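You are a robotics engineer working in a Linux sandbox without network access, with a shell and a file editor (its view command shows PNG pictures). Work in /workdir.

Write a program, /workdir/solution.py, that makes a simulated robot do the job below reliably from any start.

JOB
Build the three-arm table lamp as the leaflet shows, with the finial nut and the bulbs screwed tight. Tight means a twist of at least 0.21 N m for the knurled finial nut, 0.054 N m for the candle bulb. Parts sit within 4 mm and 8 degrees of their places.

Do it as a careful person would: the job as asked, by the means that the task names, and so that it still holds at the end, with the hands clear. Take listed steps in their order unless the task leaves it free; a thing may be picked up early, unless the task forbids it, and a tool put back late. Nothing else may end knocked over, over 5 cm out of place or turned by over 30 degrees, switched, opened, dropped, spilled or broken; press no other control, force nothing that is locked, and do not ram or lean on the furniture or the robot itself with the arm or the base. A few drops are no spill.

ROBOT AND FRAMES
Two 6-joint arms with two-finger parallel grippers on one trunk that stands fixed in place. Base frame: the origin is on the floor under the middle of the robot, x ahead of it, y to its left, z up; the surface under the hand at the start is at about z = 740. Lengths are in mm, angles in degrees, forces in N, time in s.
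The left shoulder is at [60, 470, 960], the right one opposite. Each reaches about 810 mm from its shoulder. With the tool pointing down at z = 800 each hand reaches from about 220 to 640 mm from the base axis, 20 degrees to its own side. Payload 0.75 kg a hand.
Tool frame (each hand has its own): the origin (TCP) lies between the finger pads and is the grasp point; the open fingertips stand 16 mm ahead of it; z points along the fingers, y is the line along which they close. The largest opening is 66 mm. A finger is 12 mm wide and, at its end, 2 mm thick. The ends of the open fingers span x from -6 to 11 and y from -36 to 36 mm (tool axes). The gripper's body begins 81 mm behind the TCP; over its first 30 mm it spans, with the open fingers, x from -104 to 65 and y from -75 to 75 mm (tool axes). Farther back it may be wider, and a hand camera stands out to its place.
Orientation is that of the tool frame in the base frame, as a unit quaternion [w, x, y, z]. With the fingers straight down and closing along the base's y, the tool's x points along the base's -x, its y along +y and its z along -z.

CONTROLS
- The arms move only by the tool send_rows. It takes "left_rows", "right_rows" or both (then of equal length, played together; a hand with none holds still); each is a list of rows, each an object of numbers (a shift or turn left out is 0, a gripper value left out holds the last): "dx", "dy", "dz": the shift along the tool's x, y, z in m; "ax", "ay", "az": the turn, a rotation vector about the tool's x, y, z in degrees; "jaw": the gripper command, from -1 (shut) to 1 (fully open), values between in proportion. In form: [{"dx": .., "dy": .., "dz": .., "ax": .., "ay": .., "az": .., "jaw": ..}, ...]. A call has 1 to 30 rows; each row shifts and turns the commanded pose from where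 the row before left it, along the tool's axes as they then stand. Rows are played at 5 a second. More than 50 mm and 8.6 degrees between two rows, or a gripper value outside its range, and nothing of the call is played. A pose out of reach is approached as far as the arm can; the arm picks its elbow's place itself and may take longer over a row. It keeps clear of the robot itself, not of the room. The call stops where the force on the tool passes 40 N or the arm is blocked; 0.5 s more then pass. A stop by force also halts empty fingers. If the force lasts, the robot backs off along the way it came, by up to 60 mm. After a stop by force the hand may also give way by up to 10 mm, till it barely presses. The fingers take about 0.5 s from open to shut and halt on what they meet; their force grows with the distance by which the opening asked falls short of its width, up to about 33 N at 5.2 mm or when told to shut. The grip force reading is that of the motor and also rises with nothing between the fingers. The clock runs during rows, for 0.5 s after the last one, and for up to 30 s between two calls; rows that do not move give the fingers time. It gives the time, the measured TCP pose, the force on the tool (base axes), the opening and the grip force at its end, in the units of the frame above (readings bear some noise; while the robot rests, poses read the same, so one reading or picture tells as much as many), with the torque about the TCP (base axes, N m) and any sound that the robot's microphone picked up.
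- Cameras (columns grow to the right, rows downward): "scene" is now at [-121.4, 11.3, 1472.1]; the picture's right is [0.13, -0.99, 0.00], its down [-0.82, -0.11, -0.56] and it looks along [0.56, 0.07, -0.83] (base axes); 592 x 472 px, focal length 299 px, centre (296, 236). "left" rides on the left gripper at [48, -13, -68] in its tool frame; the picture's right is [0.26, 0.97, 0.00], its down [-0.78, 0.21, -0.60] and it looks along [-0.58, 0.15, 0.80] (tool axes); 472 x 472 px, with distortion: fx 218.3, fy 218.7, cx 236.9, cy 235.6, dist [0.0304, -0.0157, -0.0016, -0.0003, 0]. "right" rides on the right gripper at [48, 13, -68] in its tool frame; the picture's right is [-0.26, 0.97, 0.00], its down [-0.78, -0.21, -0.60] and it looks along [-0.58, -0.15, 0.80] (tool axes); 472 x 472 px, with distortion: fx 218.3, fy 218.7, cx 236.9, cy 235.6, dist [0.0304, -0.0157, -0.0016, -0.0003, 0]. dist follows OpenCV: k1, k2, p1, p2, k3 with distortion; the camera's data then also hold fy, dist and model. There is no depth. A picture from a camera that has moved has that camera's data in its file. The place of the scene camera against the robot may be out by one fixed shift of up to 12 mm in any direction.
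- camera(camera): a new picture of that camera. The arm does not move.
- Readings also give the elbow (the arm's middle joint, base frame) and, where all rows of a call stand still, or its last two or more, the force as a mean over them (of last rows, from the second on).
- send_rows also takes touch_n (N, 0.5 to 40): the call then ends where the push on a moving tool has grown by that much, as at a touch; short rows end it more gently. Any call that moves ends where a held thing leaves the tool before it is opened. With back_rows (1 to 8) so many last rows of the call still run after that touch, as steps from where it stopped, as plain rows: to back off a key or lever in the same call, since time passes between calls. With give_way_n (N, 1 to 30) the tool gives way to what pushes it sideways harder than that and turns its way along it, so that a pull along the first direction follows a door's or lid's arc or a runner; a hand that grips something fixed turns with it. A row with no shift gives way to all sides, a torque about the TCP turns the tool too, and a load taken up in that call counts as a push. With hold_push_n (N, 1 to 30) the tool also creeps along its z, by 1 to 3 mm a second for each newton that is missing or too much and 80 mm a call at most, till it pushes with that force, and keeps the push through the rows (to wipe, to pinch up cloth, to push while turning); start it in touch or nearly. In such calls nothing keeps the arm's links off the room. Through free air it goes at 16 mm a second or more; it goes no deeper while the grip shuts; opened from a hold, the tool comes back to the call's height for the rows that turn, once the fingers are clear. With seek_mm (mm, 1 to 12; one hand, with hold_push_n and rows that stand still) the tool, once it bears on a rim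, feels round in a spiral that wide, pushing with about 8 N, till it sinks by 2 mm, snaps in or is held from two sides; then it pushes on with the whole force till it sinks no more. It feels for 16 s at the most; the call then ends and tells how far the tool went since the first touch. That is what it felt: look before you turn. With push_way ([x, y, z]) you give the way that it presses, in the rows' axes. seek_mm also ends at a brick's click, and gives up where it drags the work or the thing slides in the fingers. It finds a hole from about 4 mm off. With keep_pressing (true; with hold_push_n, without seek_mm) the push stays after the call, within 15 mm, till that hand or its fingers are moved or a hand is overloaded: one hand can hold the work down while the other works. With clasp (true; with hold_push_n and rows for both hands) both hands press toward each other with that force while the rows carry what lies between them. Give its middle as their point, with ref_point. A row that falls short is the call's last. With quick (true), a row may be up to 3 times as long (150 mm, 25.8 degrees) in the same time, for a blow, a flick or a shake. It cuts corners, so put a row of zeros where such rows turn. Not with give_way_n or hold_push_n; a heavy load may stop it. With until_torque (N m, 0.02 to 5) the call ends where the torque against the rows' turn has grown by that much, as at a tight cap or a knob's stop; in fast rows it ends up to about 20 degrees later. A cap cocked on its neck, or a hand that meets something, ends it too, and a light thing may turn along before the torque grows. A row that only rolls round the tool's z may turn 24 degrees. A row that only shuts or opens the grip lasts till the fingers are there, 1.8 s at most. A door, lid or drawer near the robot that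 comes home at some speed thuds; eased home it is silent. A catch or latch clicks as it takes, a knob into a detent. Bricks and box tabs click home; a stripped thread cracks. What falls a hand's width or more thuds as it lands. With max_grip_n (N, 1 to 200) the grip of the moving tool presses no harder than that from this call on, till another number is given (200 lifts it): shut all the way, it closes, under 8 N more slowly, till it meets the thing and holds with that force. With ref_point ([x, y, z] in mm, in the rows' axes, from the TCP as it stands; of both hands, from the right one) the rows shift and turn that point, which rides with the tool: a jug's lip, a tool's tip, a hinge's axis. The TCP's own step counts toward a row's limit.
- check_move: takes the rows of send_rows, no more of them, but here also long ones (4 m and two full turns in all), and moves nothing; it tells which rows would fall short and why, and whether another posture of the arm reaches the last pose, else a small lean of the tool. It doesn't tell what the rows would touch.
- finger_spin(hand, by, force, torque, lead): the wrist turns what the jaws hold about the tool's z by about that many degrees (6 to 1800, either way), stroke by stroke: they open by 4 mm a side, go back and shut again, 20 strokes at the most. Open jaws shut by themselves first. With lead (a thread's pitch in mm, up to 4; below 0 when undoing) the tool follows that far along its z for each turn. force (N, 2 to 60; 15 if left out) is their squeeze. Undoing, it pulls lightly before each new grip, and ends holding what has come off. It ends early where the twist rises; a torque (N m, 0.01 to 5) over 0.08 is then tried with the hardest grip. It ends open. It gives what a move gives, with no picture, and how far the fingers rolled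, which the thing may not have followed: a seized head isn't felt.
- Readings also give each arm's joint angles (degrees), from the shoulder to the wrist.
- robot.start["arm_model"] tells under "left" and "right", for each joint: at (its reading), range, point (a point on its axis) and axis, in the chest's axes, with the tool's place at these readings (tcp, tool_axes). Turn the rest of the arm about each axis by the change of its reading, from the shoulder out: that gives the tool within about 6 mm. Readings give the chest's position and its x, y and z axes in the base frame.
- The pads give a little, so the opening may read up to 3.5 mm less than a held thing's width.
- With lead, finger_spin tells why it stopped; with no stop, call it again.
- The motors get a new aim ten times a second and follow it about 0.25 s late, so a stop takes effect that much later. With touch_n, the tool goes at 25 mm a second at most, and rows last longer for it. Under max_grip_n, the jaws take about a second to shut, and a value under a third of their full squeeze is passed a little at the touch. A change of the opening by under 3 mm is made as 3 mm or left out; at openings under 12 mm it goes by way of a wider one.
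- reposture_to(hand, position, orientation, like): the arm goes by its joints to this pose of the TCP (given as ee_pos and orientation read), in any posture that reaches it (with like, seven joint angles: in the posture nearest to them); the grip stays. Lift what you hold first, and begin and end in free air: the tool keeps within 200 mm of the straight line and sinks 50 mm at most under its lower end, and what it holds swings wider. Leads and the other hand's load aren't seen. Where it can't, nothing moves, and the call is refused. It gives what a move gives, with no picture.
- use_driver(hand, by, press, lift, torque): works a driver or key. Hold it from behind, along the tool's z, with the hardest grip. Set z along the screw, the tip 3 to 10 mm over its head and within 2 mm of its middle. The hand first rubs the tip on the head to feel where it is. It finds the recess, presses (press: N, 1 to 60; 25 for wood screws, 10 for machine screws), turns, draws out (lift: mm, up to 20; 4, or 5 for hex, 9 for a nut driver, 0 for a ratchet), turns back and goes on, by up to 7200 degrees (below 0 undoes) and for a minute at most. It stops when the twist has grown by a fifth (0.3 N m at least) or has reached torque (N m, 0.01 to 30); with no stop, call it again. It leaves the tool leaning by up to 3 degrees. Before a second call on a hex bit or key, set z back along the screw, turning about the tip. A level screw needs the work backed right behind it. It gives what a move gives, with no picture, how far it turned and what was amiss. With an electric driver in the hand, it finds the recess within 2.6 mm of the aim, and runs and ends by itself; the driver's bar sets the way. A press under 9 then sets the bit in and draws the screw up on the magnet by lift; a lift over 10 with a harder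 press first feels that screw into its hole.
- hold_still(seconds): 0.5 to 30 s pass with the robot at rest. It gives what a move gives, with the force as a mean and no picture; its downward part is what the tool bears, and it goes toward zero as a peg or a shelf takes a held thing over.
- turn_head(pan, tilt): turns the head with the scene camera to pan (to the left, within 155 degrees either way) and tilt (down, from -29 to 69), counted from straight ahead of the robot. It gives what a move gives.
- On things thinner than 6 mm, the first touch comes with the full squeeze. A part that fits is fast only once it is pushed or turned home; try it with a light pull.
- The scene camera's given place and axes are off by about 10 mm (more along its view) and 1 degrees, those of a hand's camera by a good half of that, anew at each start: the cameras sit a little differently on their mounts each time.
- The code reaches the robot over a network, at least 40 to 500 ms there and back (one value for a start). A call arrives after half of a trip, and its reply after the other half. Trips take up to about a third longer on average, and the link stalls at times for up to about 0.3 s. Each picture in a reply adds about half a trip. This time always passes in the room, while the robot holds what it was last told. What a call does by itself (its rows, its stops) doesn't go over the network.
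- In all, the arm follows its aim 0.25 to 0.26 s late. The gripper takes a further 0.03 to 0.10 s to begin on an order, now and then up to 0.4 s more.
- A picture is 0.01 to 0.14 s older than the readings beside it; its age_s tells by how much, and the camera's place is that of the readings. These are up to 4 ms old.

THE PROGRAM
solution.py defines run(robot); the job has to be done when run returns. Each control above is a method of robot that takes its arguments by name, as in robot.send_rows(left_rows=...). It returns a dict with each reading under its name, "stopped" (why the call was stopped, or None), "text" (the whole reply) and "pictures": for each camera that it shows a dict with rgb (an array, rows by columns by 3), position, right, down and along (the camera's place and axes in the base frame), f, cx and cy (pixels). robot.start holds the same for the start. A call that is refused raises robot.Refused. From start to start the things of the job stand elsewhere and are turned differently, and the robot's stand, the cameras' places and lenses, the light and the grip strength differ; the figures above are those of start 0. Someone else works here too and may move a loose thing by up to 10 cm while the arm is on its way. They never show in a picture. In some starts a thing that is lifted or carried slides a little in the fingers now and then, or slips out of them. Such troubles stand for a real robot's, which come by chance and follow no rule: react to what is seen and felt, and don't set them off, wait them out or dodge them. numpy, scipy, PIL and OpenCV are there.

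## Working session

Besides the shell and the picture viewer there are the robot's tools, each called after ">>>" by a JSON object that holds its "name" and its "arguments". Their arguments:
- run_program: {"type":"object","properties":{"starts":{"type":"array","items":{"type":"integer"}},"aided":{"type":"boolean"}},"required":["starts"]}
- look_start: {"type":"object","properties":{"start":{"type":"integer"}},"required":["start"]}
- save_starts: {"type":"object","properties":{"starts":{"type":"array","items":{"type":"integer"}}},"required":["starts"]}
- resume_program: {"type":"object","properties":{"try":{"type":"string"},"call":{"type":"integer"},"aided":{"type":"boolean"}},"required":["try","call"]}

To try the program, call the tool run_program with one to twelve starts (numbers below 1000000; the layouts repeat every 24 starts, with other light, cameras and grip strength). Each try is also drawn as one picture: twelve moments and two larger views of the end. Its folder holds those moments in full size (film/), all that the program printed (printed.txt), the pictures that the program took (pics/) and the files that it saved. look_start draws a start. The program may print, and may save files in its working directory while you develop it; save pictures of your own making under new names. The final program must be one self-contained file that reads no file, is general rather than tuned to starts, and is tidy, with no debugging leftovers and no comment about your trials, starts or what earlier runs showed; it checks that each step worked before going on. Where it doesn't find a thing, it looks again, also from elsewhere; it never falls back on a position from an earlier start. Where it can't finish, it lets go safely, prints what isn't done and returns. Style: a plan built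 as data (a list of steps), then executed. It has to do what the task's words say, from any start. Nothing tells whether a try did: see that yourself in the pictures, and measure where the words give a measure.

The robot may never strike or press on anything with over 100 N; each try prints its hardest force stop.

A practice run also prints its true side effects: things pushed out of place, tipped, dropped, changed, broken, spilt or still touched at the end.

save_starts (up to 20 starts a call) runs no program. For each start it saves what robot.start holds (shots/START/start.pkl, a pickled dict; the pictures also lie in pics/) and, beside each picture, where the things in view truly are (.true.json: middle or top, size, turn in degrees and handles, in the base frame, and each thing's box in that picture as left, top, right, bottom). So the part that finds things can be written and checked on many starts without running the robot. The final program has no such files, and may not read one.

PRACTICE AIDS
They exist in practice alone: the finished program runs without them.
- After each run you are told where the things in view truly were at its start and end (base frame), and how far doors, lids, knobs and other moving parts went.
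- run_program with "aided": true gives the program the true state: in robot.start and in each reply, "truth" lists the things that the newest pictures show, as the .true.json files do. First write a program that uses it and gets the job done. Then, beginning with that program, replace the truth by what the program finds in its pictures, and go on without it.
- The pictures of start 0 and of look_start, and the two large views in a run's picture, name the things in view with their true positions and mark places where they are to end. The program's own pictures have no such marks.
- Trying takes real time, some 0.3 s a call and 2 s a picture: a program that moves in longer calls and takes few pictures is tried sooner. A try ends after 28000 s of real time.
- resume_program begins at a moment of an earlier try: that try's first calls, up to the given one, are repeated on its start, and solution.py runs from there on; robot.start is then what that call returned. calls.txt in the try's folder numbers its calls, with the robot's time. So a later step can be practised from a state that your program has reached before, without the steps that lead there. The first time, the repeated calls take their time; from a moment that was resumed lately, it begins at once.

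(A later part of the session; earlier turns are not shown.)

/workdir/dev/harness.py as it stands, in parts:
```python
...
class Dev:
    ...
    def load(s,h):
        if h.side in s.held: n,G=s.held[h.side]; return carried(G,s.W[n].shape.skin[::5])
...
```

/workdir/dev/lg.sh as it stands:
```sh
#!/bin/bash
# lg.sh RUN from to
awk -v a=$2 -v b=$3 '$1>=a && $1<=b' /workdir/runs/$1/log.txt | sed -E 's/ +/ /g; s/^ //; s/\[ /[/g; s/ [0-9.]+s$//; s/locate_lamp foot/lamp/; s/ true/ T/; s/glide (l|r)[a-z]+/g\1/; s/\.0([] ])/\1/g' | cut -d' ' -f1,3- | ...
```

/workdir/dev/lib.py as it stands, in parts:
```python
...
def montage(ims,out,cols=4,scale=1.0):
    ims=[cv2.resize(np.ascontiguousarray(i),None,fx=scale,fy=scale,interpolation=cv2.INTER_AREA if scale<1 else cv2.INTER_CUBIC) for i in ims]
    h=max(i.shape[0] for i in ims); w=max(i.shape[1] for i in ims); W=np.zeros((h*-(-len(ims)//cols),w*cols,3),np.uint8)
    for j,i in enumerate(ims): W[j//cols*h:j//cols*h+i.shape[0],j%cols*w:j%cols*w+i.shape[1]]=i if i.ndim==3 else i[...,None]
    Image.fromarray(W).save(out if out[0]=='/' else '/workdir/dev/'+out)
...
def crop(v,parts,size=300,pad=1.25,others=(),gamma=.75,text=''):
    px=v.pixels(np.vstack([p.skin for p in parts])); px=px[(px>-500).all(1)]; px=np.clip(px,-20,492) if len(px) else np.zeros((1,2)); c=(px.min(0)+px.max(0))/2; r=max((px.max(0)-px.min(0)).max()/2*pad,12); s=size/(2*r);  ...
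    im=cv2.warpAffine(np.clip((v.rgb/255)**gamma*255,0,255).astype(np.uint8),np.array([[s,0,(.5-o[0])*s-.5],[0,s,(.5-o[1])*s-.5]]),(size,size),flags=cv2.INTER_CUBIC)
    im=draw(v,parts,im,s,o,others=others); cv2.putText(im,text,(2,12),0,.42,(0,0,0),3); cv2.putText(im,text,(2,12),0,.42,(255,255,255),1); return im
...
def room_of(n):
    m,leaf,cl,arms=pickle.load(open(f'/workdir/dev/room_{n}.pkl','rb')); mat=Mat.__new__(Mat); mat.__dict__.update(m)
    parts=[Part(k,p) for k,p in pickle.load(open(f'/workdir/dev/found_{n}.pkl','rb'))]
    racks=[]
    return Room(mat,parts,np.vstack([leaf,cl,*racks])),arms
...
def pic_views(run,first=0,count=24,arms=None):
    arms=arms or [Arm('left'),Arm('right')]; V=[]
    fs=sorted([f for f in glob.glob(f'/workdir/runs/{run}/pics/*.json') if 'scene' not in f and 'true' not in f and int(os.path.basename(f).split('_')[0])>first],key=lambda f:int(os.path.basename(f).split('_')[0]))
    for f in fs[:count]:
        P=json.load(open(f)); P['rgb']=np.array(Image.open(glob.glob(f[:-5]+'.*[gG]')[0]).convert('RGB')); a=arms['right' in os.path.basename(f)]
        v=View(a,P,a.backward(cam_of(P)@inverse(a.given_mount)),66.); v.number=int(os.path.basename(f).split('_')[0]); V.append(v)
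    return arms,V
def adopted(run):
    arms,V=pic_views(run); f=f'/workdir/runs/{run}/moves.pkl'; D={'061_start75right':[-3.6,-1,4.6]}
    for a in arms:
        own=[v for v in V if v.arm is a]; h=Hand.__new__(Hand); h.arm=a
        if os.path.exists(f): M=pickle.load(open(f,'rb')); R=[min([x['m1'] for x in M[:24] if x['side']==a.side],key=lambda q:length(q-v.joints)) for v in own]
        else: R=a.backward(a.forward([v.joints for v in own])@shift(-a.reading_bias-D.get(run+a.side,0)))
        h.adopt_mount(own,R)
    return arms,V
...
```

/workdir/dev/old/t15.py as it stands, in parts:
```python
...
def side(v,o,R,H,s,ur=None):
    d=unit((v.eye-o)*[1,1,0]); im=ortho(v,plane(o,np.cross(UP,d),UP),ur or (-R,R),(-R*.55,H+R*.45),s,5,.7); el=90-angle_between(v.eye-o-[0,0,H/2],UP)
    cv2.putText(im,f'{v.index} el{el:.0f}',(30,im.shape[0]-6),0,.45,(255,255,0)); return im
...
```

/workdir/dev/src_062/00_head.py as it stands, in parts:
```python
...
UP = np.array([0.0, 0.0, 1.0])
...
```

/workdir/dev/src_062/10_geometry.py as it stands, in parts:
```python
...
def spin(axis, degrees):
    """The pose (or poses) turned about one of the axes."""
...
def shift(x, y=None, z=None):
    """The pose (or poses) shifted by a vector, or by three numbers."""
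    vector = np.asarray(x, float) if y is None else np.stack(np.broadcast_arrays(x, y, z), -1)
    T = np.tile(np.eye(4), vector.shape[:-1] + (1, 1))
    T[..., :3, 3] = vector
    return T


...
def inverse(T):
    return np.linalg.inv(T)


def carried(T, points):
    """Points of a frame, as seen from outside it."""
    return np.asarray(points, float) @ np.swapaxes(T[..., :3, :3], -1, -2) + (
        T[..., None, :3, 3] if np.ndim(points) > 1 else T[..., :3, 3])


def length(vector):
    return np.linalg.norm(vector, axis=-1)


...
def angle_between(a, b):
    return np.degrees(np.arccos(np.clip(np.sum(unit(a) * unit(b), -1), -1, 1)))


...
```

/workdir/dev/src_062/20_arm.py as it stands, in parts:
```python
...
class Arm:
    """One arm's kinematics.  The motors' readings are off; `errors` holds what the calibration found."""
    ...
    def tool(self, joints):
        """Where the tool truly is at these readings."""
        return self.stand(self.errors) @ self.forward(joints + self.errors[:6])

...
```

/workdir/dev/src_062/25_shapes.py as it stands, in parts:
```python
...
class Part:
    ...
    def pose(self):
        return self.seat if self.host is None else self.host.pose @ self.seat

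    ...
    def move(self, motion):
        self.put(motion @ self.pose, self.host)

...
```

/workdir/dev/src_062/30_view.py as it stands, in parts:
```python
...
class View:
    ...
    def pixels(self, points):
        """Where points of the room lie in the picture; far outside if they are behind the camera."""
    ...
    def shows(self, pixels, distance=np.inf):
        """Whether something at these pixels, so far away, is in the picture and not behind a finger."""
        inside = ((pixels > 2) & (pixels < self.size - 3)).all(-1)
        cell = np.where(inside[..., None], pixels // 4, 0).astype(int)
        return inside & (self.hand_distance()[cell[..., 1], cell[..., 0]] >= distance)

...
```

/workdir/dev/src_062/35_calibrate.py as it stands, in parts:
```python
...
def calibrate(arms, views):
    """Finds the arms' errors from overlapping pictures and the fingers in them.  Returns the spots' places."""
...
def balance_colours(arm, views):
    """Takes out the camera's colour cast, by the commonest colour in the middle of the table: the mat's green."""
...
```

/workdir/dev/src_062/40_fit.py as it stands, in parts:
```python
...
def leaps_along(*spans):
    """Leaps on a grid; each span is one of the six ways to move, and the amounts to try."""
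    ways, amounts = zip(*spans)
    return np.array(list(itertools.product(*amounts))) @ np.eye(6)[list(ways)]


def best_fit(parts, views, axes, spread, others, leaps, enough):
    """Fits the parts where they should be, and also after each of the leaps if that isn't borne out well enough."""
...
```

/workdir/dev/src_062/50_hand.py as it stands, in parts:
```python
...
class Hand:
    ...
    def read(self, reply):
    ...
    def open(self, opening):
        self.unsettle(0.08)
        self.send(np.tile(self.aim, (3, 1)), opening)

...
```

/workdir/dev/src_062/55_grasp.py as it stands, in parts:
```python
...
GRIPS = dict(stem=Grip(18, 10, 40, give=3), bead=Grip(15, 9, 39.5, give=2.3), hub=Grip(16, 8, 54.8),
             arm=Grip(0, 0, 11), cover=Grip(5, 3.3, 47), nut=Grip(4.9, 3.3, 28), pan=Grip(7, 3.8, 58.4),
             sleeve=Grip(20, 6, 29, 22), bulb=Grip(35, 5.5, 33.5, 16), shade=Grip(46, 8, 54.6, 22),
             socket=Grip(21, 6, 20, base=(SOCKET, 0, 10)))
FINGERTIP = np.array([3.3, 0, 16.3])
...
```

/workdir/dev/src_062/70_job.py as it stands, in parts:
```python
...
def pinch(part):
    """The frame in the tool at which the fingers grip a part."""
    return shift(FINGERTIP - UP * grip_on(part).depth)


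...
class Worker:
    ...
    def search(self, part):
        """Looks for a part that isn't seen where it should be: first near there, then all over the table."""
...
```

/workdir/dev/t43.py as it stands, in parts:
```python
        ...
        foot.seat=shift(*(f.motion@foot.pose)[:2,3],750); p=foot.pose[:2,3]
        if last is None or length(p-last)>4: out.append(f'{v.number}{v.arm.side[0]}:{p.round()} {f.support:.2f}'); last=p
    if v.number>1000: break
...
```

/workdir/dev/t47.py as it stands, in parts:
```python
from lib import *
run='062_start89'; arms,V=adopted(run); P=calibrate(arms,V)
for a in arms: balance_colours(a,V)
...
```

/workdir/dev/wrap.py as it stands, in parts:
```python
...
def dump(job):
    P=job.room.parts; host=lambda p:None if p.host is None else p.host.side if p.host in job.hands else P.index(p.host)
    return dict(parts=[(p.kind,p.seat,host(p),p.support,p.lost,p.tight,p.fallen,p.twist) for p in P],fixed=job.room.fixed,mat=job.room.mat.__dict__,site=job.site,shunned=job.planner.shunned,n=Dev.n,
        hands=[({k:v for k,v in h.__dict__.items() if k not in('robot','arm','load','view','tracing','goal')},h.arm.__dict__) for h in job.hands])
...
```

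```bash
cd /workdir/dev; cat > t48.py <<'EOF'
from lib import *
run='062_start89'; room,A=room_of(89); arms=[Arm('left'),Arm('right')]
for a,d in zip(arms,A): a.__dict__.update(d)
_,W=pic_views(run,75,9999,arms); foot=Part('foot',shift(532,40,750)); out=[]; last=None; ims=[]
for v in W:
    if not v.shows(v.pixels(foot.pose[:3,3]+[0,0,15])) or length(v.eye-foot.middle)>330: continue
    f=best_fit([foot],[v],foot.pose,[4,4,1,1,1,0],[],leaps_along((X,(-140,-120,-100,-40,-20,0,20)),(Y,(-70,-55,-40,-20,0,20))),.33)
    if f.support>.3:
        foot.seat=shift(*(f.motion@foot.pose)[:2,3],750); p=foot.pose[:2,3]
        if last is None or length(p-last)>4: out.append(f'{v.number}{v.arm.side[0]}:{p.round()} {f.support:.2f}'); last=p
print(' | '.join(out))
print(' '.join(f'{v.number}{v.arm.side[0]}{carried(v.tool,FINGERTIP).round().astype(int).tolist()}' for v in W if v.number>230 and v.number<520).replace(', ',','))
EOF
export OPENBLAS_NUM_THREADS=1; timeout 550 python3 t48.py
```

```text
77l:[533.  41.] 0.42 | 363l:[419. -12.] 0.45 | 396r:[415. -12.] 0.43
232l[535,32,911] 236l[534,31,933] 243l[535,32,911] 246l[534,34,935] 254l[535,33,911] 257l[533,31,934] 259l[533,30,925] 264l[534,34,936] 269l[533,35,934] 274l[532,32,934] 276l[533,32,926] 281l[535,33,935] 287l[536,32,911] 290l[535,31,934] 297l[532,32,935] 299l[533,32,924] 305l[537,30,912] 308l[534,31,936] 317l[535,32,907] 319l[535,33,856] 321l[535,33,834] 325l[531,76,855] 329l[407,42,815] 331l[404,41,780] 333l[403,42,759] 336l[404,41,749] 338l[406,38,797] 341l[374,140,781] 344l[377,138,749] 349l[376,135,800] 351l[497,42,842] 353l[520,40,817] 355l[535,39,803] 363l[392,-13,832] 365l[381,-11,842] 367l[405,-11,816] 369l[420,-12,803] 376l[391,-14,833] 378l[379,-10,841] 380l[405,-11,816] 382l[418,-12,802] 390l[388,-14,833] 394r[518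,-68,830] 396r[530,-73,795] 398r[534,-74,773] 401r[539,-74,763] 404r[540,-74,809] 407r[443,-162,795] 410r[445,-160,763] 414r[456,-152,812] 417l[503,126,797] 419l[529,133,774] 422l[543,139,762] 425l[551,142,756] 427l[550,142,801] 429l[371,-160,785] 432l[368,-163,755] 436l[338,-138,786] 438l[426,181,821] 440l[437,188,787] 442l[441,190,768] 446l[445,191,758] 448l[444,192,801] 450l[459,30,947] 453l[417,-15,933] 455l[417,-14,921] 460l[416,-13,895] 462l[417,-13,860] 466l[412,-3,910] 470r[396,-127,864] 472r[402,-130,827] 474r[402,-129,806] 477r[402,-128,796] 479r[402,-128,842] 482r[357,7,931] 485r[397,-14,909] 487r[397,-14,905] 494r[396,-13,879] 498r[393,-14,933] 500r[494,-139,860] 502r[497,-133,826] 504r[495,-130,804] 507r[497,-125,795] 509r[499,-124,843] 511r[382,-6,929] 514r[436,-34,916] 516r[429,-29,905]
```

```bash
cd /workdir/dev; cat > t49.py <<'EOF'
from lib import *
run=sys.argv[1]; ims=[]
for n in sys.argv[2:]:
    f=glob.glob(f'/workdir/runs/{run}/pics/{int(n):03d}_*.png')[0]; im=np.array(Image.open(f).convert('RGB')); cv2.putText(im,os.path.basename(f),(4,16),0,.55,(255,255,0),2); ims.append(im)
montage(ims,'a.png',cols=3 if len(ims)<=9 else 4,scale=1 if len(ims)<=6 else .8)
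EOF
python3 t49.py 062_start89 351 363 365 378 390 450; sed -n 325,365p ../runs/062_start89/calls.txt | tr '\n' ';'
```

```text
325 683.4 s send_rows;326 683.7 s camera;327 686.0 s send_rows;328 687.7 s send_rows;329 690.8 s send_rows;330 692.9 s send_rows;331 694.6 s send_rows;332 697.3 s send_rows;333 697.6 s camera;334 700.1 s send_rows;335 700.4 s camera;336 703.0 s send_rows;337 703.3 s camera;338 705.8 s send_rows;339 706.1 s camera;340 708.4 s send_rows;341 710.1 s send_rows;342 713.1 s send_rows;343 715.2 s send_rows;344 717.3 s send_rows;345 720.0 s send_rows;346 720.3 s camera;347 728.5 s send_rows;348 735.4 s send_rows;349 737.0 s send_rows;350 737.4 s camera;351 740.2 s send_rows;352 740.6 s camera;353 743.0 s send_rows;354 743.3 s camera;355 745.6 s send_rows;356 747.2 s send_rows;357 747.5 s camera;358 751.4 s send_rows;359 751.6 s camera;360 758.9 s send_rows;361 760.1 s send_rows;362 760.5 s camera;363 762.9 s send_rows;364 765.5 s send_rows;365 765.8 s camera;
```

View /workdir/dev/a.png

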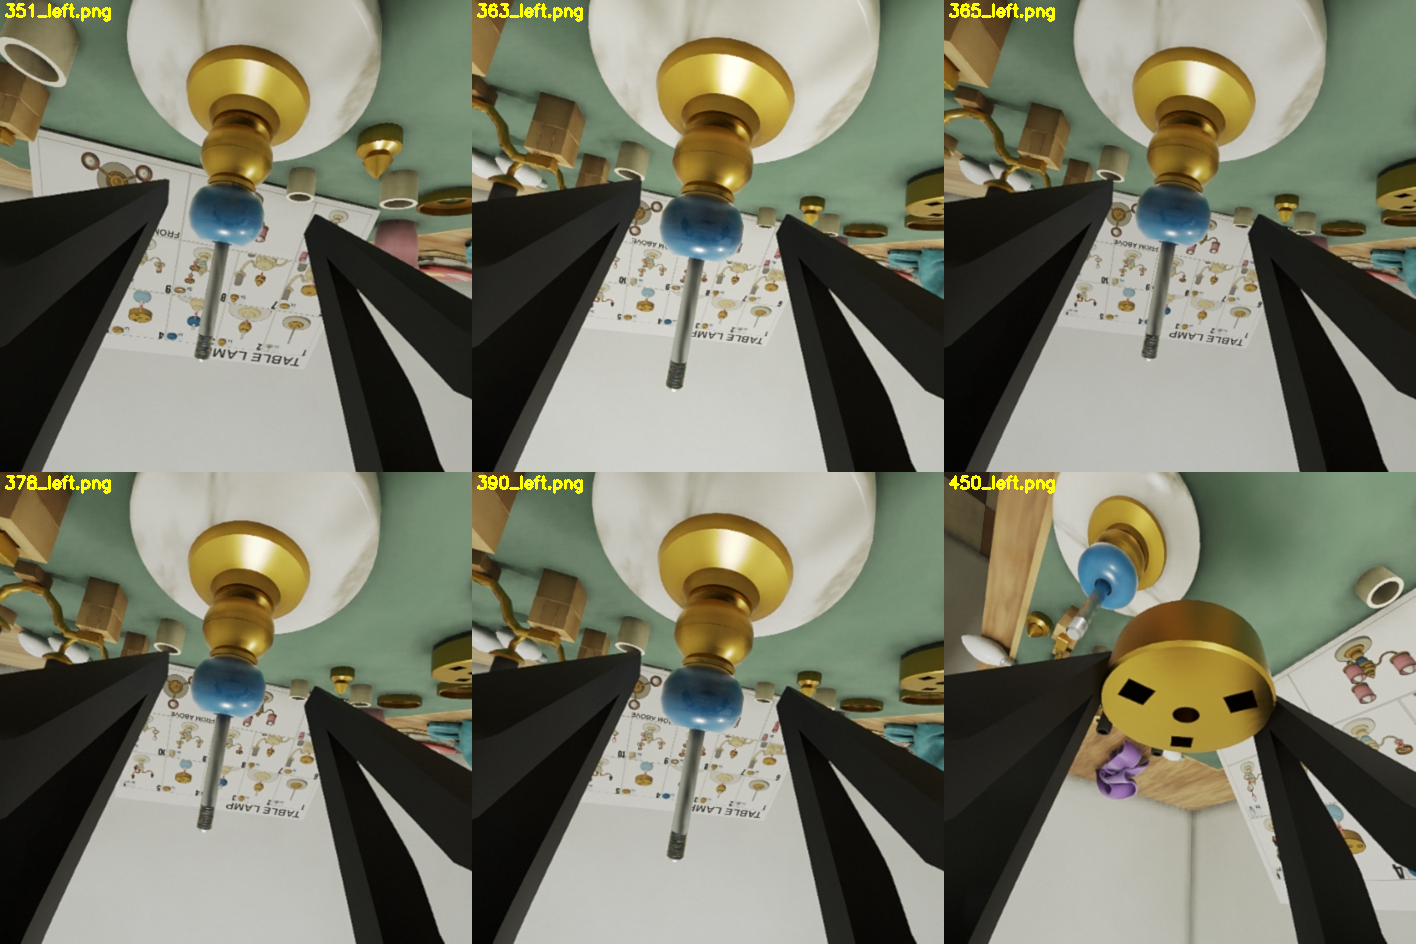

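```bash
cd /workdir/runs; python3 - <<'EOF'
L=[l.split() for l in open('062_start89/calls.txt') if l[0].isdigit()]
t=0;o=[]
for n,s,_,name in L:
    if 296<=int(n)<=347: o.append(f"{n}{'C' if name=='camera' else 's'}{float(s)-t:.1f}")
    t=float(s)
print(' '.join(o))
EOF
ls 062_start89/film; cat 062_start89/pics/363_left.json | head -c 700; echo; cd ../dev; ./lg.sh 060_start65 3 4 2>/dev/null | cut -c1-230 | head -60
```

```text
296s3.9 297C0.3 298s7.1 299s3.6 300C0.4 301s2.4 302s2.7 303C0.3 304s2.4 305s2.1 306s2.6 307C0.3 308s5.1 309C0.3 310s2.7 311C0.3 312s2.5 313C0.4 314s2.3 315s1.7 316s6.7 317s2.0 318s2.1 319s2.6 320C0.3 321s2.6 322C0.4 323s2.7 324C0.3 325s2.5 326C0.3 327s2.3 328s1.7 329s3.1 330s2.1 331s1.7 332s2.7 333C0.3 334s2.5 335C0.3 336s2.6 337C0.3 338s2.5 339C0.3 340s2.3 341s1.7 342s3.0 343s2.1 344s2.1 345s2.7 346C0.3 347s8.2
00_0s.png
01_43s.png
02_85s.png
03_149s.png
04_212s.png
05_297s.png
06_419s.png
07_574s.png
08_791s.png
09_929s.png
10_1086s.png
11_1245s.png
{"position": [303.4, -21.1, 854.9], "right": [-0.2267, 0.9629, -0.1461], "down": [0.1208, 0.1766, 0.9768], "along": [0.9664, 0.2038, -0.1565], "f": 218.3, "cx": 236.9, "cy": 235.6, "fy": 218.7, "dist": [0.0304, -0.0157, -0.0016, -0.0003, 0], "model": "radial", "age_s": 0.034}
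3 swing right 1 [439.8 -445.7 971.5] [17 -5 119 -34 50 -133] miss [-0.8 1 -3.3]
```

```bash
cd /workdir/runs; cat ../dev/lg.sh; grep -n "draw_foot" 060_start65/log.txt | head -3; for d in 056_start* 057_start* 060_start*; do awk -v d=$d '/draw_foot/{f=1} /make_room/{f=0} f&&/trace/{print d": "$0}' $d/log.txt | cut -c1-170; done | head -70
```

```text
#!/bin/bash
# lg.sh RUN from to
awk -v a=$2 -v b=$3 '$1>=a && $1<=b' /workdir/runs/$1/log.txt | sed -E 's/ +/ /g; s/^ //; s/\[ /[/g; s/ [0-9.]+s$//; s/locate_lamp foot/lamp/; s/ true/ T/; s/glide (l|r)[a-z]+/g\1/; s/\.0([] ])/\1/g' | cut -d' ' -f1,3- | cut -c1-170
121: 113    231 STEP 3 draw_foot cpu 37
```

```bash
cd /workdir/runs; awk '/STEP 3 draw_foot/{f=1} /STEP 4/{f=0} f' 060_start65/log.txt | tail -22 | cut -c1-200; python3 - <<'EOF'
import pickle
M=pickle.load(open('060_start65/moves.pkl','rb')); print(len(M),M[100].keys())
EOF
```

```text
 127    262    kept cover 0.88 117
 128    264    glide left [372.7 145.4 776.0] miss [-2.1  2.2 -0.8] 0.7 F [-1.3  1.1  1.6] w 45.4
 129    266    glide left [376.5 142.2 766.5] miss [ 1.6 -1.0  2.8] 0.4 F [-4.9  4.5  6.3] w 45.4
 130    266    kept cover 0.93 117
 131    268    glide left [377.2 140.4 766.9] miss [ 0.7 -1.5  0.0] 0.4 F [-2.4  1.5  2.1] w 45.4
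 133    272    glide left [377.1 140.2 817.8] miss [-0.1 -0.4  0.7] 0.4 F [-0.6  0.1 -4.2] w 63.4
 134    272    locate cover [ 0.6 -1.3 -0.1 -0.0  0.0  0.0] sup 0.57/0.57 n107 true [373.0 137.0 756.0] tilt 0 relerr [0.9 0.2 0.3] 0.0s
 135    277    swing left 1 [484.5  48.4 853.8] [ 54  40  81 -53  41  83] miss [ 0.6  1.2 -1.8]
 136    277    locate_lamp foot [ 0.1  0.0 -0.2 -0.0 -0.6  0.0] sup 0.52/0.52 n621 true [528.0  41.0 829.0] tilt 0 err [ 3.3  0.1 -0.2] 0.1s
 136    277    locate_lamp stem [ 0.4 -0.2 -0.4 -0.0  0.0  0.0] sup 0.33/0.33 n136 true [527.0  41.0 803.0] tilt 0 relerr [ 1.3 -0.1 -0.4] 0.0s
 137    280    glide left [509.6  43.4 832.1] miss [ 0.6 -0.7  1.5] 0.6 F [-4.6  5.2  2.4] w 55.4
 138    280    locate_lamp foot [-0.2 -0.0 -0.3 -0.0 -0.6  0.0] sup 0.52/0.52 n1209 true [528.0  41.0 829.0] tilt 0 err [ 3.6  0.1 -0.3] 0.1s
 138    280    locate_lamp stem [ 0.5 -0.2 -0.3 -0.0  0.1  0.0] sup 0.31/0.29 n271 true [527.0  41.0 803.0] tilt 0 relerr [ 1.4  0.0 -0.3] 0.0s
 139    282    glide left [523.0  41.2 817.4] miss [-0.3 -1.1  1.0] 0.2 F [-5.4  6.4  3.1] w 55.4
 140    282    locate_lamp foot [-0.5 -0.0 -0.2 -0.0 -0.6  0.0] sup 0.50/0.48 n1138 true [528.0  41.0 829.0] tilt 0 err [ 3.6  0.1 -0.2] 0.1s
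 140    282    locate_lamp stem [ 0.6 -0.2 -0.2 -0.0  0.1  0.0] sup 0.26/0.23 n263 true [527.0  41.0 803.0] tilt 0 relerr [ 1.5  0.1 -0.2] 0.0s
 141    285    glide left [529.6  41.8 810.3] miss [-0.8  0.4  0.9] 0.2 F [-5.1  5.6  3.2] w 55.4
 142    286    shut left F [-4.5  3.9  3.6] w 39.7 22.9
 144    296    glide left [383.4 -34.1 810.2] miss [26.8 17.4 -0.1] 3.2 F [ 2.6 10.8  2.3] w 39.7
 145    298    glide left [383.7 -34.3 810.3] miss [ 0.3 -0.2  0.1] 0.1 F [-2.1  7.1  1.3] w 39.7
 147    303    glide left [350.1 -31.8 846.2] miss [1.9 0.0 0.8] 0.5 F [ 2.6 -7.7 -2.7] w 55.7
 148    303    locate_lamp foot [ 0.5 -2.5 -0.2 -0.0 -0.5 -0.0] sup 0.52/0.52 n604 true [384.0 -35.0 829.0] tilt 0 err [ 3.8  0.7 -0.2] 0.1s
711 dict_keys(['side', 'm0', 'aim0', 'way0', 'lag0', 'trim', 'target', 'speed', 'free', 'load', 'm1', 'aim1', 'way1', 'n', 'F'])
```

```bash
cd /workdir/runs; python3 - <<'EOF'
import glob,re
import numpy as np
o=[]
for f in sorted(glob.glob('05[367]_start*/log.txt')+glob.glob('060_start*/log.txt')):
    t=open(f).read(); 
    if 'STEP 3 draw_foot' not in t: continue
    s=t[t.index('STEP 3 draw_foot'):]; s=s[:s.index('STEP 4')] if 'STEP 4' in s else s
    L=s.split('\n'); r=[]
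    for i,l in enumerate(L[:-1]):
        m=re.search(r'miss \[(.*?)\]',L[i+1])
        if 'shut' in l and ' w 39' in l or 'shut' in l and ' w 40' in l or 'shut' in l and ' w 38' in l:
            if m: r.append(round(float(np.linalg.norm([float(x) for x in m.group(1).split()]))))
    o.append(f.split('/')[0][9:]+':'+'/'.join(map(str,r)))
print(' '.join(o))
EOF
grep -n "Trouble\|At " 057_start45/printed.txt | head -5 | cut -c1-160
```

```text
11:23/19/17 12:11 15:20 16:28/28/25 17:1/11 18:31 22:22 27:14 28:22/19/18 8:20/21/19 32:23/21/19 33:29 34:32/15/14 35:25/20/19 36:20 37:24/19/19 38:19/15/14 39:26 40:28/20/17 41:0/7 42:28/8 43:18/17/17 44:29 45:0 46:26 47:16/11/13 48:0/8 49:31 50:18/10 51:32/27/26 53:10 54:13/12 55:24/13/15 56:23/22/22 57:24 58:33/19/0 59:25/20/20 60:23/12 61:25/14/13 62:21 63:25 64:26/22/17 65:32 66:27 67:13
1:At make_room - the nut isn't where it was
2:At mount arm 1 - the arm won't go on
3:At mount arm 1 - the arm isn't on its seat
4:At mount arm 1 - the arm isn't to be found
5:At mount arm 1 - the arm isn't to be found
```

```bash
cd /workdir/dev; cat > t50.py <<'EOF'
from lib import *
run=sys.argv[1]; a,b=int(sys.argv[2]),int(sys.argv[3]); arms,V=adopted(run); P=calibrate(arms,V)
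for x in arms: balance_colours(x,V)
pickle.dump([x.__dict__ for x in arms],open(f'arms_{run}.pkl','wb'))
_,W=pic_views(run,a,9999,arms)
print([x.errors.round(1) for x in arms])
print(' '.join(f'{v.number}{v.arm.side[0]}{carried(v.tool,FINGERTIP).round().astype(int).tolist()}' for v in W if v.number<b).replace(', ',','))
EOF
export OPENBLAS_NUM_THREADS=1; python3 t50.py 062_start84 1030 1330
```

```text
[array([ 0. ,  0.4, -0.6,  1.6, -0.5,  3.8, -2.3, -2.4, -2.7,  0.3, -0.2, -0.3, -0. ,  0.6,  0.6, -0.1, -0.1]), array([-0.5, -0.1,  0.1, -0.3,  1.2,  2.4,  1.2,  2.3, -3.3, -0.2,  0.5, -0. ,  0.1, -0.6, -0.8, -0.1,  0.1])]
1032r[260,-321,892] 1034r[326,-304,892] 1037l[452,443,962] 1039l[518,380,990] 1041l[412,342,982] 1043l[510,257,1001] 1045l[383,473,1007] 1047l[453,164,1010] 1049l[259,268,1003] 1051l[407,168,991] 1053l[414,149,986] 1055l[521,125,1009] 1057l[505,112,999] 1059l[431,111,999] 1062r[449,-455,963] 1064r[513,-395,993] 1066r[409,-354,984] 1068r[509,-273,999] 1070r[369,-476,1003] 1072r[448,-175,1003] 1075r[263,-281,1004] 1077r[406,-183,988] 1079r[410,-162,979] 1081r[517,-131,1000] 1083r[502,-123,992] 1085r[429,-121,992] 1087r[242,-154,939] 1089r[292,-243,937] 1091r[218,-266,923] 1093r[260,-321,893] 1095r[326,-304,893] 1098l[454,443,963] 1100l[517,381,991] 1102l[411,343,981] 1104l[511,256,1001] 1106l[383,473,1008] 1108l[451,162,1010] 1110l[260,269,1003] 1112l[404,166,991] 1114l[414,149,985] 1117l[523,124,1007] 1119l[504,112,1001] 1121l[429,112,999] 1124r[449,-454,963] 1126r[514,-394,992] 1128r[410,-354,983] 1130r[508,-273,999] 1132r[367,-476,1002] 1134r[450,-174,1003] 1136r[263,-281,1004] 1138r[406,-183,989] 1140r[411,-162,981] 1142r[516,-131,999] 1144r[502,-124,992] 1146r[427,-121,993] 1148r[242,-154,940] 1150r[291,-242,934] 1152r[218,-266,922] 1154r[261,-321,892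] 1156r[326,-305,892] 1160l[455,444,963] 1162l[517,380,991] 1164l[413,343,981] 1166l[510,256,1003] 1168l[382,472,1007] 1170l[453,164,1009] 1172l[260,268,1005] 1174l[404,167,991] 1176l[414,149,986] 1178l[522,125,1007] 1180l[505,113,1000] 1182l[430,111,1001] 1185r[448,-453,962] 1187r[512,-394,993] 1189r[410,-354,983] 1191r[508,-271,998] 1193r[369,-476,1002] 1195r[449,-175,1005] 1197r[262,-282,1005] 1199r[406,-183,988] 1201r[412,-163,980] 1203r[516,-132,999] 1205r[502,-123,993] 1207r[429,-120,993] 1209r[241,-156,937] 1211r[292,-242,936] 1214r[218,-266,924] 1216r[260,-321,892] 1218r[326,-304,892] 1221l[453,444,962] 1223l[517,380,991] 1225l[410,342,981] 1227l[511,258,1002] 1229l[384,473,1009] 1231l[452,162,1008] 1233l[260,271,1003] 1235l[404,165,992] 1237l[415,149,986] 1239l[522,125,1008] 1241l[506,113,1000] 1243l[430,112,1000] 1246r[448,-456,961] 1248r[514,-394,995] 1250r[408,-355,982] 1252r[509,-272,999] 1254r[369,-477,1003] 1256r[450,-174,1004] 1258r[262,-284,1004] 1260r[405,-180,986] 1262r[411,-162,980] 1264r[516,-131,999] 1266r[502,-122,993] 1268r[428,-122,992] 1271r[241,-155,940] 1273r[291,-242,934] 1275r[219,-266,922] 1277r[260,-321,892] 1279r[326,-304,894] 1282l[454,444,962] 1284l[517,380,992] 1286l[411,342,980] 1288l[510,257,1002] 1290l[382,472,1007] 1292l[452,162,1010] 1294l[260,271,1003] 1296l[404,166,991] 1298l[413,148,985] 1300l[522,125,1007] 1302l[505,111,1001] 1304l[431,111,1000] 1307r[449,-455,964] 1309r[513,-394,993] 1311r[408,-356,983] 1313r[508,-271,999] 1315r[368,-477,1001] 1317r[448,-175,1005] 1319r[262,-282,1005] 1321r[406,-183,986] 1323r[412,-161,979] 1325r[517,-131,998] 1327r[501,-124,994] 1329r[429,-121,992]
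```

```bash
cd /workdir/runs; for r in 057_start51 060_start56; do awk '/STEP 3 draw_foot/{f=1} /STEP 4/{f=0} f' $r/log.txt | grep -A4 "shut.* w [34][890]" | grep -v "stem" | sed -E 's/ +/ /g' | cut -c1-150; echo; done; cd ../dev; cat > t51.py <<'EOF'
from lib import *
run=sys.argv[1]; a,b=int(sys.argv[2]),int(sys.argv[3]); arms=[Arm('left'),Arm('right')]
for x,d in zip(arms,pickle.load(open(f'arms_{run}.pkl','rb'))): x.__dict__.update(d)
_,W=pic_views(run,a,(b-a)//2+2,arms)
print(' '.join(f'{v.number}{v.arm.side[0]}{carried(v.tool,FINGERTIP).round().astype(int).tolist()}/{angle_between(v.tool[:3,2],-UP):.0f}' for v in W if v.number<b).replace(', ',','))
EOF
python3 t51.py 062_start84 880 1034
```

```text
 149 370 shut right F [-4.2 -5.8 1.6] w 40.0 33.3
 151 380 glide right [395.4 -58.7 808.5] miss [ 26.0 -18.4 -0.0] 3.5 F [ 5.9 -5.9 2.1] w 39.8
 152 382 glide right [395.5 -58.3 808.6] miss [0.1 0.4 0.1] 0.3 F [-2.2 -3.7 2.9] w 39.8
 154 387 glide right [362.9 -62.9 843.7] miss [2.8 0.4 0.1] 0.3 F [ 2.8 6.5 -3.0] w 55.8
 155 387 locate_lamp foot [ 0.2 -8.9 -0.2 -0.1 -0.5 -0.0] sup 0.55/0.55 n510 true [395.0 -62.0 829.0] tilt 0 err [ 2.6 3.6 -0.2] 0.6s
--
 163 403 shut right F [-3.2 -4.3 1.9] w 39.8 33.2
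 165 408 glide right [395.1 -58.7 809.1] miss [ 21.4 -17.1 -0.2] 3.2 F [ 5.5 -5.5 1.1] w 39.8
 166 411 glide right [395.2 -58.6 809.1] miss [ 0.1 0.2 -0.0] 0.2 F [-1.2 -2.0 3.1] w 39.8
 168 415 glide right [361.7 -69.9 843.7] miss [ 0.6 0.4 -0.3] 0.2 F [ 3.4 6.0 -5.3] w 55.8
 169 415 locate_lamp foot [ 0.2 -0.0 -0.3 -0.1 -0.4 0.0] sup 0.53/0.53 n515 true [394.0 -62.0 829.0] tilt 0 err [ 3.6 4.0 -0.3] 0.1s
--
 177 430 shut right F [-2.7 -3.1 2.8] w 39.4 33.0
 179 435 glide right [393.5 -58.7 809.9] miss [ 20.0 -16.5 0.2] 2.8 F [ 3.3 -6.8 2.6] w 39.4
 180 437 glide right [393.7 -58.3 809.8] miss [ 0.2 0.4 -0.1] 0.1 F [-1.8 -4.8 3.3] w 39.4
 182 443 glide right [360.2 -69.8 844.1] miss [-0.3 0.0 -1.2] 0.3 F [ 3.9 5.4 -3.8] w 56.3
 183 443 locate_lamp foot [-0.2 -1.3 -0.3 -0.1 -0.4 0.0] sup 0.53/0.53 n521 true [393.0 -62.0 829.0] tilt 0 err [ 3.1 3.8 -0.3] 0.1s

 174 380 shut right F [-7.5 -7.3 2.9] w 39.6 33.2
 176 389 glide right [388.2 -56.8 811.6] miss [ 19.4 -12.6 1.4] 2.8 F [10.3 2.5 -5.6] w 39.4
 177 391 glide right [388.1 -57.0 811.5] miss [-0.1 -0.2 -0.2] 0.2 F [ 8.5 7.3 -6.3] w 39.4
 179 395 glide right [376.3 -90.3 845.1] miss [-1.4 1.4 -1.3] 0.3 F [ 4.3 5.5 -4.6] w 56.3
 180 395 locate_lamp foot [ 4.8 -8.8 -0.5 0.1 -0.1 0.0] sup 0.53/0.53 n582 true [386.0 -56.0 829.0] tilt 0 err [ 3.6 -0.3 -0.5] 0.7s
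--
 188 410 shut right F [3.4 0.5 3.0] w 39.8 33.0
 190 415 glide right [389.9 -57.5 809.2] miss [ 18.4 -11.4 0.3] 2.6 F [15.1 5.3 -5.2] w 39.8
 191 417 glide right [390.1 -57.3 809.4] miss [0.2 0.2 0.1] 0.3 F [ 3.2 3.0 -3.5] w 39.8
 193 421 glide right [412.9 -80.0 845.4] miss [-1.3 1.6 -0.0] 0.1 F [ 1.4 1.2 -4.8] w 55.9
 194 421 locate_lamp foot [ 1.2 -0.1 -0.2 0.1 0.1 0.0] sup 0.52/0.52 n560 true [386.0 -56.0 829.0] tilt 0 err [ 3.3 -0.1 -0.2] 0.1s
--
 202 433 shut right F [-2.0 -3.7 2.3] w 40.0 33.1
 204 437 glide right [389.6 -55.6 810.9] miss [ 17.7 -12.4 0.1] 2.2 F [11.7 1.1 -3.4] w 40.0
 205 439 glide right [389.6 -55.6 811.0] miss [ 0.0 -0.0 0.1] 0.2 F [ 8.1 4.9 -5.3] w 40.0
 207 443 glide right [408.1 -82.8 845.5] miss [-1.3 0.3 -1.6] 0.3 F [ 0.1 -0.2 -3.0] w 56.1
 208 443 locate_lamp foot [ 1.6 0.2 -0.1 0.1 0.0 0.0] sup 0.48/0.48 n560 true [387.0 -55.0 829.0] tilt 0 err [ 3.3 -0.3 -0.1] 0.1s

887r[416,-116,939]/0 899r[416,-117,940]/0 906r[404,-133,987]/14 908r[340,-432,821]/9 910r[349,-436,789]/10 912r[348,-438,769]/9 915r[351,-439,758]/10 917r[349,-441,801]/10 920r[270,-137,1015]/97 923r[254,-183,974]/102 925r[255,-183,965]/101 932r[255,-184,974]/102 941r[256,-184,973]/101 949r[257,-184,971]/102 951r[260,-187,967]/99 958r[260,-186,951]/99 962r[292,-224,944]/99 964r[315,-222,935]/45 966r[223,-190,940]/15 968r[217,-267,921]/0 970r[260,-321,892]/15 972r[325,-304,891]/15 975l[453,443,963]/32 977l[516,380,991]/32 979l[411,341,980]/29 981l[511,259,1002]/26 984l[385,473,1007]/40 986l[451,164,1010]/21 988l[261,268,1005]/19 990l[405,166,989]/11 992l[414,148,986]/41 994l[521,125,1011]/58 996l[505,111,1000]/43 998l[430,111,1000]/40 1001r[448,-455,962]/33 1003r[512,-393,993]/35 1005r[409,-356,985]/31 1007r[508,-272,997]/26 1009r[371,-477,1004]/39 1011r[449,-174,1003]/18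 1013r[262,-282,1004]/22 1015r[407,-182,987]/11 1017r[410,-161,980]/40 1019r[515,-132,1000]/56 1021r[502,-124,992]/40 1023r[430,-121,993]/38 1026r[241,-154,936]/15 1028r[291,-242,936]/45 1030r[218,-265,924]/1 1032r[260,-321,892]/15
```

```bash
cd /workdir/dev; python3 t49.py 062_start84 917 920 923 925 949 951 958 962 964; grep -n "" ../runs/062_start84/calls.txt | sed -n 1p; python3 - <<'EOF'
import glob,os,json
L=[l.split() for l in open('/workdir/runs/062_start84/calls.txt') if l[0].isdigit()]
cams=[l for l in L if l[3]=='camera']; fs=sorted(int(os.path.basename(f).split('_')[0]) for f in glob.glob('/workdir/runs/062_start84/pics/*.json') if 'scene' not in f and 'true' not in f); fs=[f for f in fs if f>0]
print(len(cams),len(fs)); m=dict(zip(fs,[int(c[0]) for c in cams])); print({k:m[k] for k in (917,920,923,951,958,962)})
t=0;o=[]
for n,s,_,name in L:
    if m[920]<=int(n)<=m[962]: o.append(f"{n}{'C' if name=='camera' else 's'}{float(s)-t:.1f}")
    t=float(s)
print(' '.join(o))
EOF
```

```text
1:1 6.6 s send_rows
460 460
{917: 856, 920: 859, 923: 862, 951: 889, 958: 896, 962: 900}
859C0.1 860s3.0 861s2.0 862C0.1 863s2.2 864C0.0 865s2.2 866s1.8 867s1.8 868s1.8 869s2.0 870s2.0 871C0.1 872s2.2 873s1.8 874s1.8 875s1.8 876s2.0 877s2.0 878s2.0 879C0.1 880s3.8 881s1.8 882s1.8 883s1.8 884s2.0 885s2.0 886s2.0 887C0.1 888s4.3 889C0.1 890s2.3 891s1.8 892s1.8 893s2.0 894s1.8 895s2.0 896C0.2 897s3.8 898s1.2 899s2.4 900C0.1
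```

View /workdir/dev/a.png

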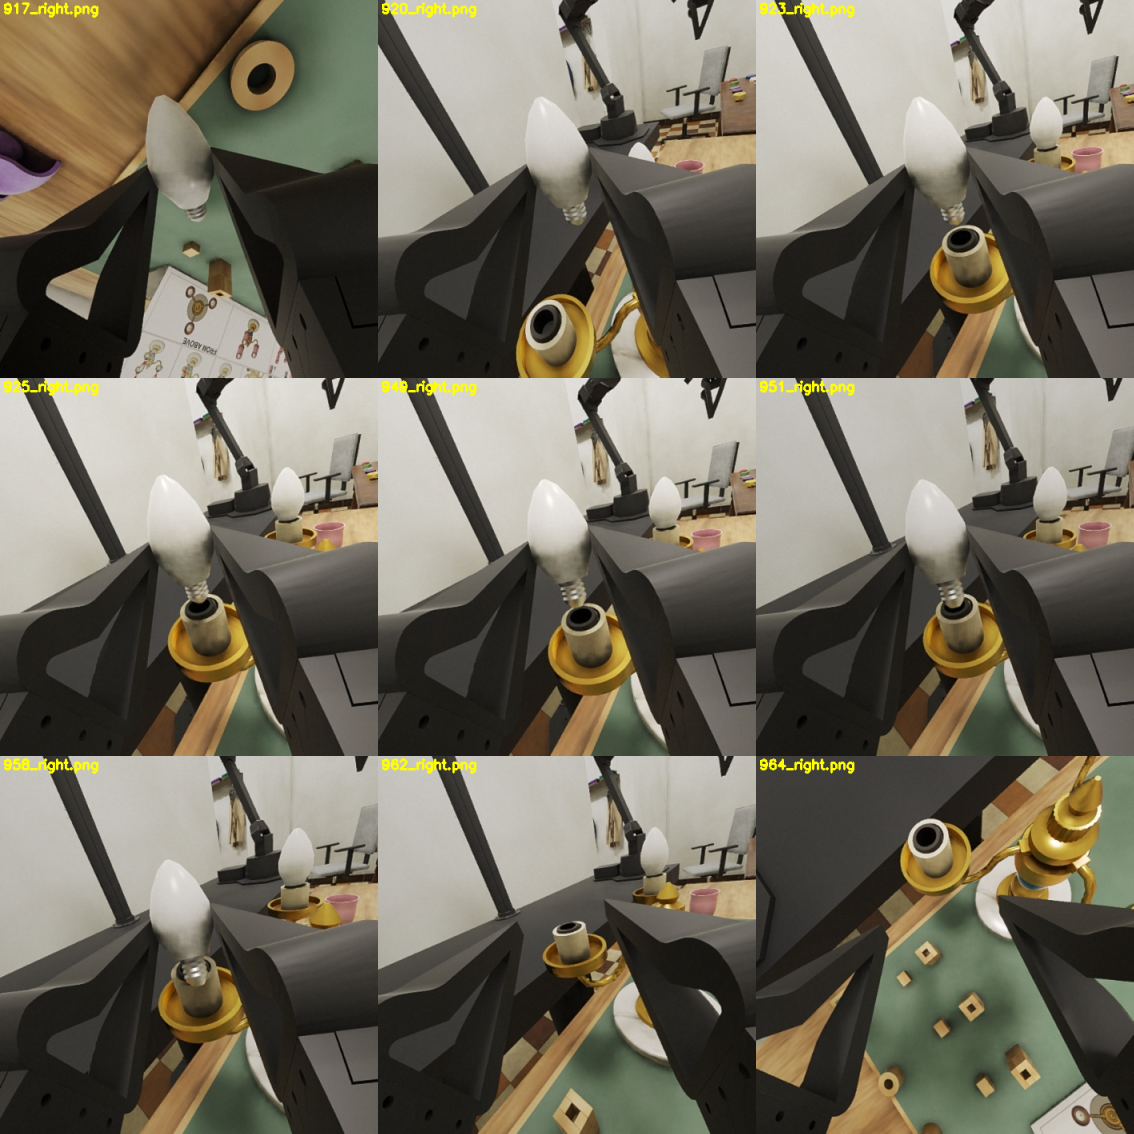

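```bash
cd /workdir/dev; cat src/40_fit.py | sed -n 1,200p | grep -v "^$" | sed -n 60,170p; grep -n '"bulb"' -A3 src/25_shapes.py | head -8; cat > t52.py <<'EOF'
from lib import *
run='062_start84'; arms=[Arm('left'),Arm('right')]
for x,d in zip(arms,pickle.load(open(f'arms_{run}.pkl','rb'))): x.__dict__.update(d)
_,W=pic_views(run,906,20,arms); W={v.number:v for v in W}; ims=[]
g=GRIPS['bulb']
for n in (915,917,920,958):
    v=W[n]; v.opening=33 ; out=[]
    for lean in range(-135,-50,10):
      for flip in (0,180):
        grasp=shift(0,0,35)@spin(Z,flip)@spin(Y,lean if flip==0 else -lean)@spin(X,180)@shift(UP*g.depth-FINGERTIP)
        b=Part('bulb',v.tool@inverse(grasp)); ax=v.tool@pinch(b)
        f=best_fit([b],[v],ax,[3,.7,3,3,3,3],[],leaps_along((X,(-6,0,6)),(Z,(-6,0,6))),1); b.move(f.motion)
        L=inverse(v.tool)@b.pose; out.append((f.support,angle_between(L[:3,2],-UP),L[:3,3],carried(L,[0,0,35]),b))
    out.sort(key=lambda o:-o[0]); print(n,' | '.join(f'{o[0]:.2f} lean{o[1]:.0f} cap{o[2].round()} mid{o[3].round()}' for o in out[:7]))
    ims.append(crop(v,[out[0][4]],350,1.5,text=str(n)))
for n in (908,910,912,915):
    im=W[n].rgb.copy(); ims.append(cv2.resize(im,(350,350)))
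montage(ims,'a.png',4)
EOF
export OPENBLAS_NUM_THREADS=1; python3 t52.py
```

```text
    lines: int = 0          # how many points of their lines should show
SWELL, SHAKE = 0.45, 0.3     # how far outlines may seem swollen, in pixels, and earlier pictures be out of place, in mm
def fit(parts, views, axes, spread, others=(), reaches=(5, 2.5, 1.2), leap=np.zeros(6)):
    """Moves parts as one till their lines lie on edges in the pictures, the last picture above all.
    They may be off by `spread` along and about the `axes`, after a first leap.
    `reaches` tells how far, in pixels, each round searches.
    """
    spread = np.r_[np.maximum(spread, 1e-3), SWELL, [SHAKE] * (3 * len(views) - 3), [1e-3] * 3]
    prior = np.r_[leap, np.zeros(len(spread) - 6)]
    unknown, back, nudges = prior.copy(), inverse(axes), 0.05 * np.vstack([np.zeros(6), np.eye(6)])
    sighted = None
    for reach in reaches:
        motion = axes @ from_step(unknown[:6]) @ back
        if sighted is None or length(to_step(back @ inverse(sighted) @ motion @ axes)) > 2.5:
            sighted, placed = motion, [(part.shape, motion @ part.pose) for part in parts]
            seen = [(7 + 3 * k, sight(view, placed, others)) for k, view in enumerate(views)]
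        found = []
        for k, lines in seen:
            if len(lines.points) > 3:
                nudged = axes @ shift(unknown[k:k + 3]) @ from_step(unknown[:6] + nudges) @ back
                pixels = lines.view.pixels(carried(nudged @ inverse(sighted), lines.points))
                slopes = np.zeros((len(lines.points), len(spread)))
                slopes[:, :6] = np.sum((pixels[1:] - pixels[0]) * lines.normals, -1).T / 0.05
                slopes[:, 6], slopes[:, k:k + 3] = (lines.stuff == NOTHING) @ [-1, 1], slopes[:, :3]
                edges = find_edges(lines, pixels[0] + unknown[6] * slopes[:, 6:7] * lines.normals, reach + 1.5)
                found.append((slopes, *edges, np.where(np.diff(lines.stuff), 1, 0.4)))
        if not found:
            return Fit(np.zeros(6), np.eye(4))
        slopes, places, worth, weights = map(np.vstack, zip(*found))
        change = np.zeros(len(spread))
        for width in np.geomspace(reach, max(0.45, reach / 3.5), 6):
            miss = places - (slopes @ change)[:, None]
            pull = worth * np.exp(-0.5 * (miss / width) ** 2)
            pull /= (pull.sum(1, keepdims=True) + 0.25) * (2.4 * width) ** 2
            information = slopes.T @ (slopes * pull.sum(1, keepdims=True)) + np.diag(spread ** -2.0)
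            downhill = slopes.T @ (pull * miss).sum(1) - (unknown + change - prior) / spread ** 2
            change += np.linalg.solve(information, downhill)
        unknown += change
    met = (worth * np.exp(-0.5 * ((places - (slopes @ change)[:, None]) / 0.8) ** 2)).max(1)
    support = np.average(met, weights=weights[:, 0]) * ramp(len(met), 10, 40)
    last = len(found[-1][0])
    latest = np.average(met[-last:], weights=weights[-last:, 0]) if last > 25 else support
    return Fit(unknown[:6], axes @ from_step(unknown[:6]) @ back, support, latest, len(met))
class Tracing:
    """The edges that one picture showed of a held part.  It stands in for the part when later pictures are fitted."""
    def __init__(self, part, view, others):
        self.part, self.shape, self.middle, self.reach = part, self, part.shape.middle, part.shape.reach
        lines = sight(view, [(part.shape, part.pose)], others, 1.2)
        pixels = view.pixels(lines.points)
        places, worth = find_edges(lines, pixels, 2.5)
        worth = worth * np.exp(-0.5 * (places / 1.2) ** 2)
        pixels = pixels + np.take_along_axis(places, worth.argmax(1)[:, None], 1) * lines.normals
        rays, back, plain = view.rays(pixels), inverse(part.pose), worth.max(1) > 0.3
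        points = carried(back, view.eye + rays * length(lines.points - view.eye)[:, None])
        across = unit(view.rays(pixels + lines.normals) - rays) @ back[:3, :3].T
        self.lines = points[plain], across[plain], np.full((plain.sum(), 2), NOTHING)
        self.support = 1.0
        self.support = max(self.kept(view), 0.05)
    @property
    def pose(self):
        return self.part.pose
    def edges(self, eye, spacing):
        return self.lines
    def kept(self, view):
        """The share of the edges that a picture shows in the same place."""
        return fit([self], [view], self.pose, np.full(6, 0.1), reaches=[1.2]).support / self.support
def leaps_along(*spans):
    """Leaps on a grid; each span is one of the six ways to move, and the amounts to try."""
    ways, amounts = zip(*spans)
    return np.array(list(itertools.product(*amounts))) @ np.eye(6)[list(ways)]
def best_fit(parts, views, axes, spread, others, leaps, enough):
    """Fits the parts where they should be, and also after each of the leaps if that isn't borne out well enough."""
    best = fit(parts, views, axes, spread, others, (7, 4, 2, 1.2))
    if best.support < enough and best.lines > 25:
        tried = [fit(parts, views[-1:], axes, 1.5 * np.array(spread), others, (9, 4, 2), leap) for leap in leaps]
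        other = fit(parts, views, axes, spread, others, (4, 2, 1.2), max(tried, key=lambda found: found.support).step)
        if other.support > best.support + 0.05:
            return other
    return best
208:    "bulb": Shape(Lathe(STEEL, bored(0, (3, 0), (5.8, 3.2), (6, 14.4))),
209-                  Lathe(WHITE, bored(0, (9.2, 14.4), (15.8, 28.3), (16.9, 36.3), (16, 45.5), (11.7, 57.4), (5.9, 66.8),
210-                                     (1.8, 70.4)))),
211-    "shade": Shape(Lathe(PINK, [(20.8, 0), (23.2, 0), (25.1, 11.9), (27.3, 25), (26.8, 57), (28.7, 67.7), (26.5, 67.7),
915 0.73 lean100 cap[-31.   0.   5.] mid[ 3. -0. 11.] | 0.72 lean98 cap[-32.   0.   6.] mid[ 3. -0. 11.] | 0.71 lean98 cap[-32.   0.   6.] mid[ 3. -0. 11.] | 0.50 lean86 cap[-31.   0.  11.] mid[4. 1. 8.] | 0.49 lean113 cap[-28.   1.  -2.] mid[ 4. -0. 11.] | 0.46 lean124 cap[-23.   2.  -3.] mid[ 6. -1. 16.] | 0.43 lean126 cap[-21.   2.  -5.] mid[ 7. -1. 16.]
917 0.68 lean98 cap[-32.   0.   6.] mid[ 3. -0. 11.] | 0.67 lean100 cap[-31.   0.   5.] mid[ 3. -0. 11.] | 0.60 lean93 cap[-32.  -0.   8.] mid[ 3. -0. 10.] | 0.51 lean87 cap[-31.  -0.  11.] mid[4. 0. 9.] | 0.45 lean113 cap[-28.   2.  -2.] mid[ 4. -0. 11.] | 0.44 lean124 cap[-23.   2.  -3.] mid[ 6. -1. 16.] | 0.41 lean126 cap[-21.   2.  -5.] mid[ 7. -1. 16.]
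920 0.35 lean112 cap[-29.   1.  -0.] mid[ 3. -0. 13.] | 0.33 lean107 cap[-31.   1.   2.] mid[ 3. -0. 12.] | 0.30 lean94 cap[-33.   0.  10.] mid[ 2. -0. 12.] | 0.28 lean88 cap[-33.   0.  13.] mid[ 2.  0. 11.] | 0.24 lean78 cap[-32.  -0.  20.] mid[ 2.  0. 13.] | 0.23 lean130 cap[-21.   2.  -6.] mid[ 6. -1. 17.] | 0.22 lean123 cap[-24.   3.  -8.] mid[ 5. -0. 11.]
958 0.32 lean133 cap[-22.   2. -11.] mid[ 4. -0. 12.] | 0.29 lean126 cap[-26.   1.  -7.] mid[ 2. -0. 13.] | 0.29 lean99 cap[-35.   0.   1.] mid[-0.  1.  7.] | 0.28 lean101 cap[-35.   0.   1.] mid[-0.  1.  8.] | 0.24 lean75 cap[-33.  -3.  23.] mid[ 1. -0. 14.] | 0.23 lean86 cap[-35.  -1.  15.] mid[ 0.  0. 13.] | 0.22 lean116 cap[-31.   1.  -3.] mid[ 1. -0. 12.]
```

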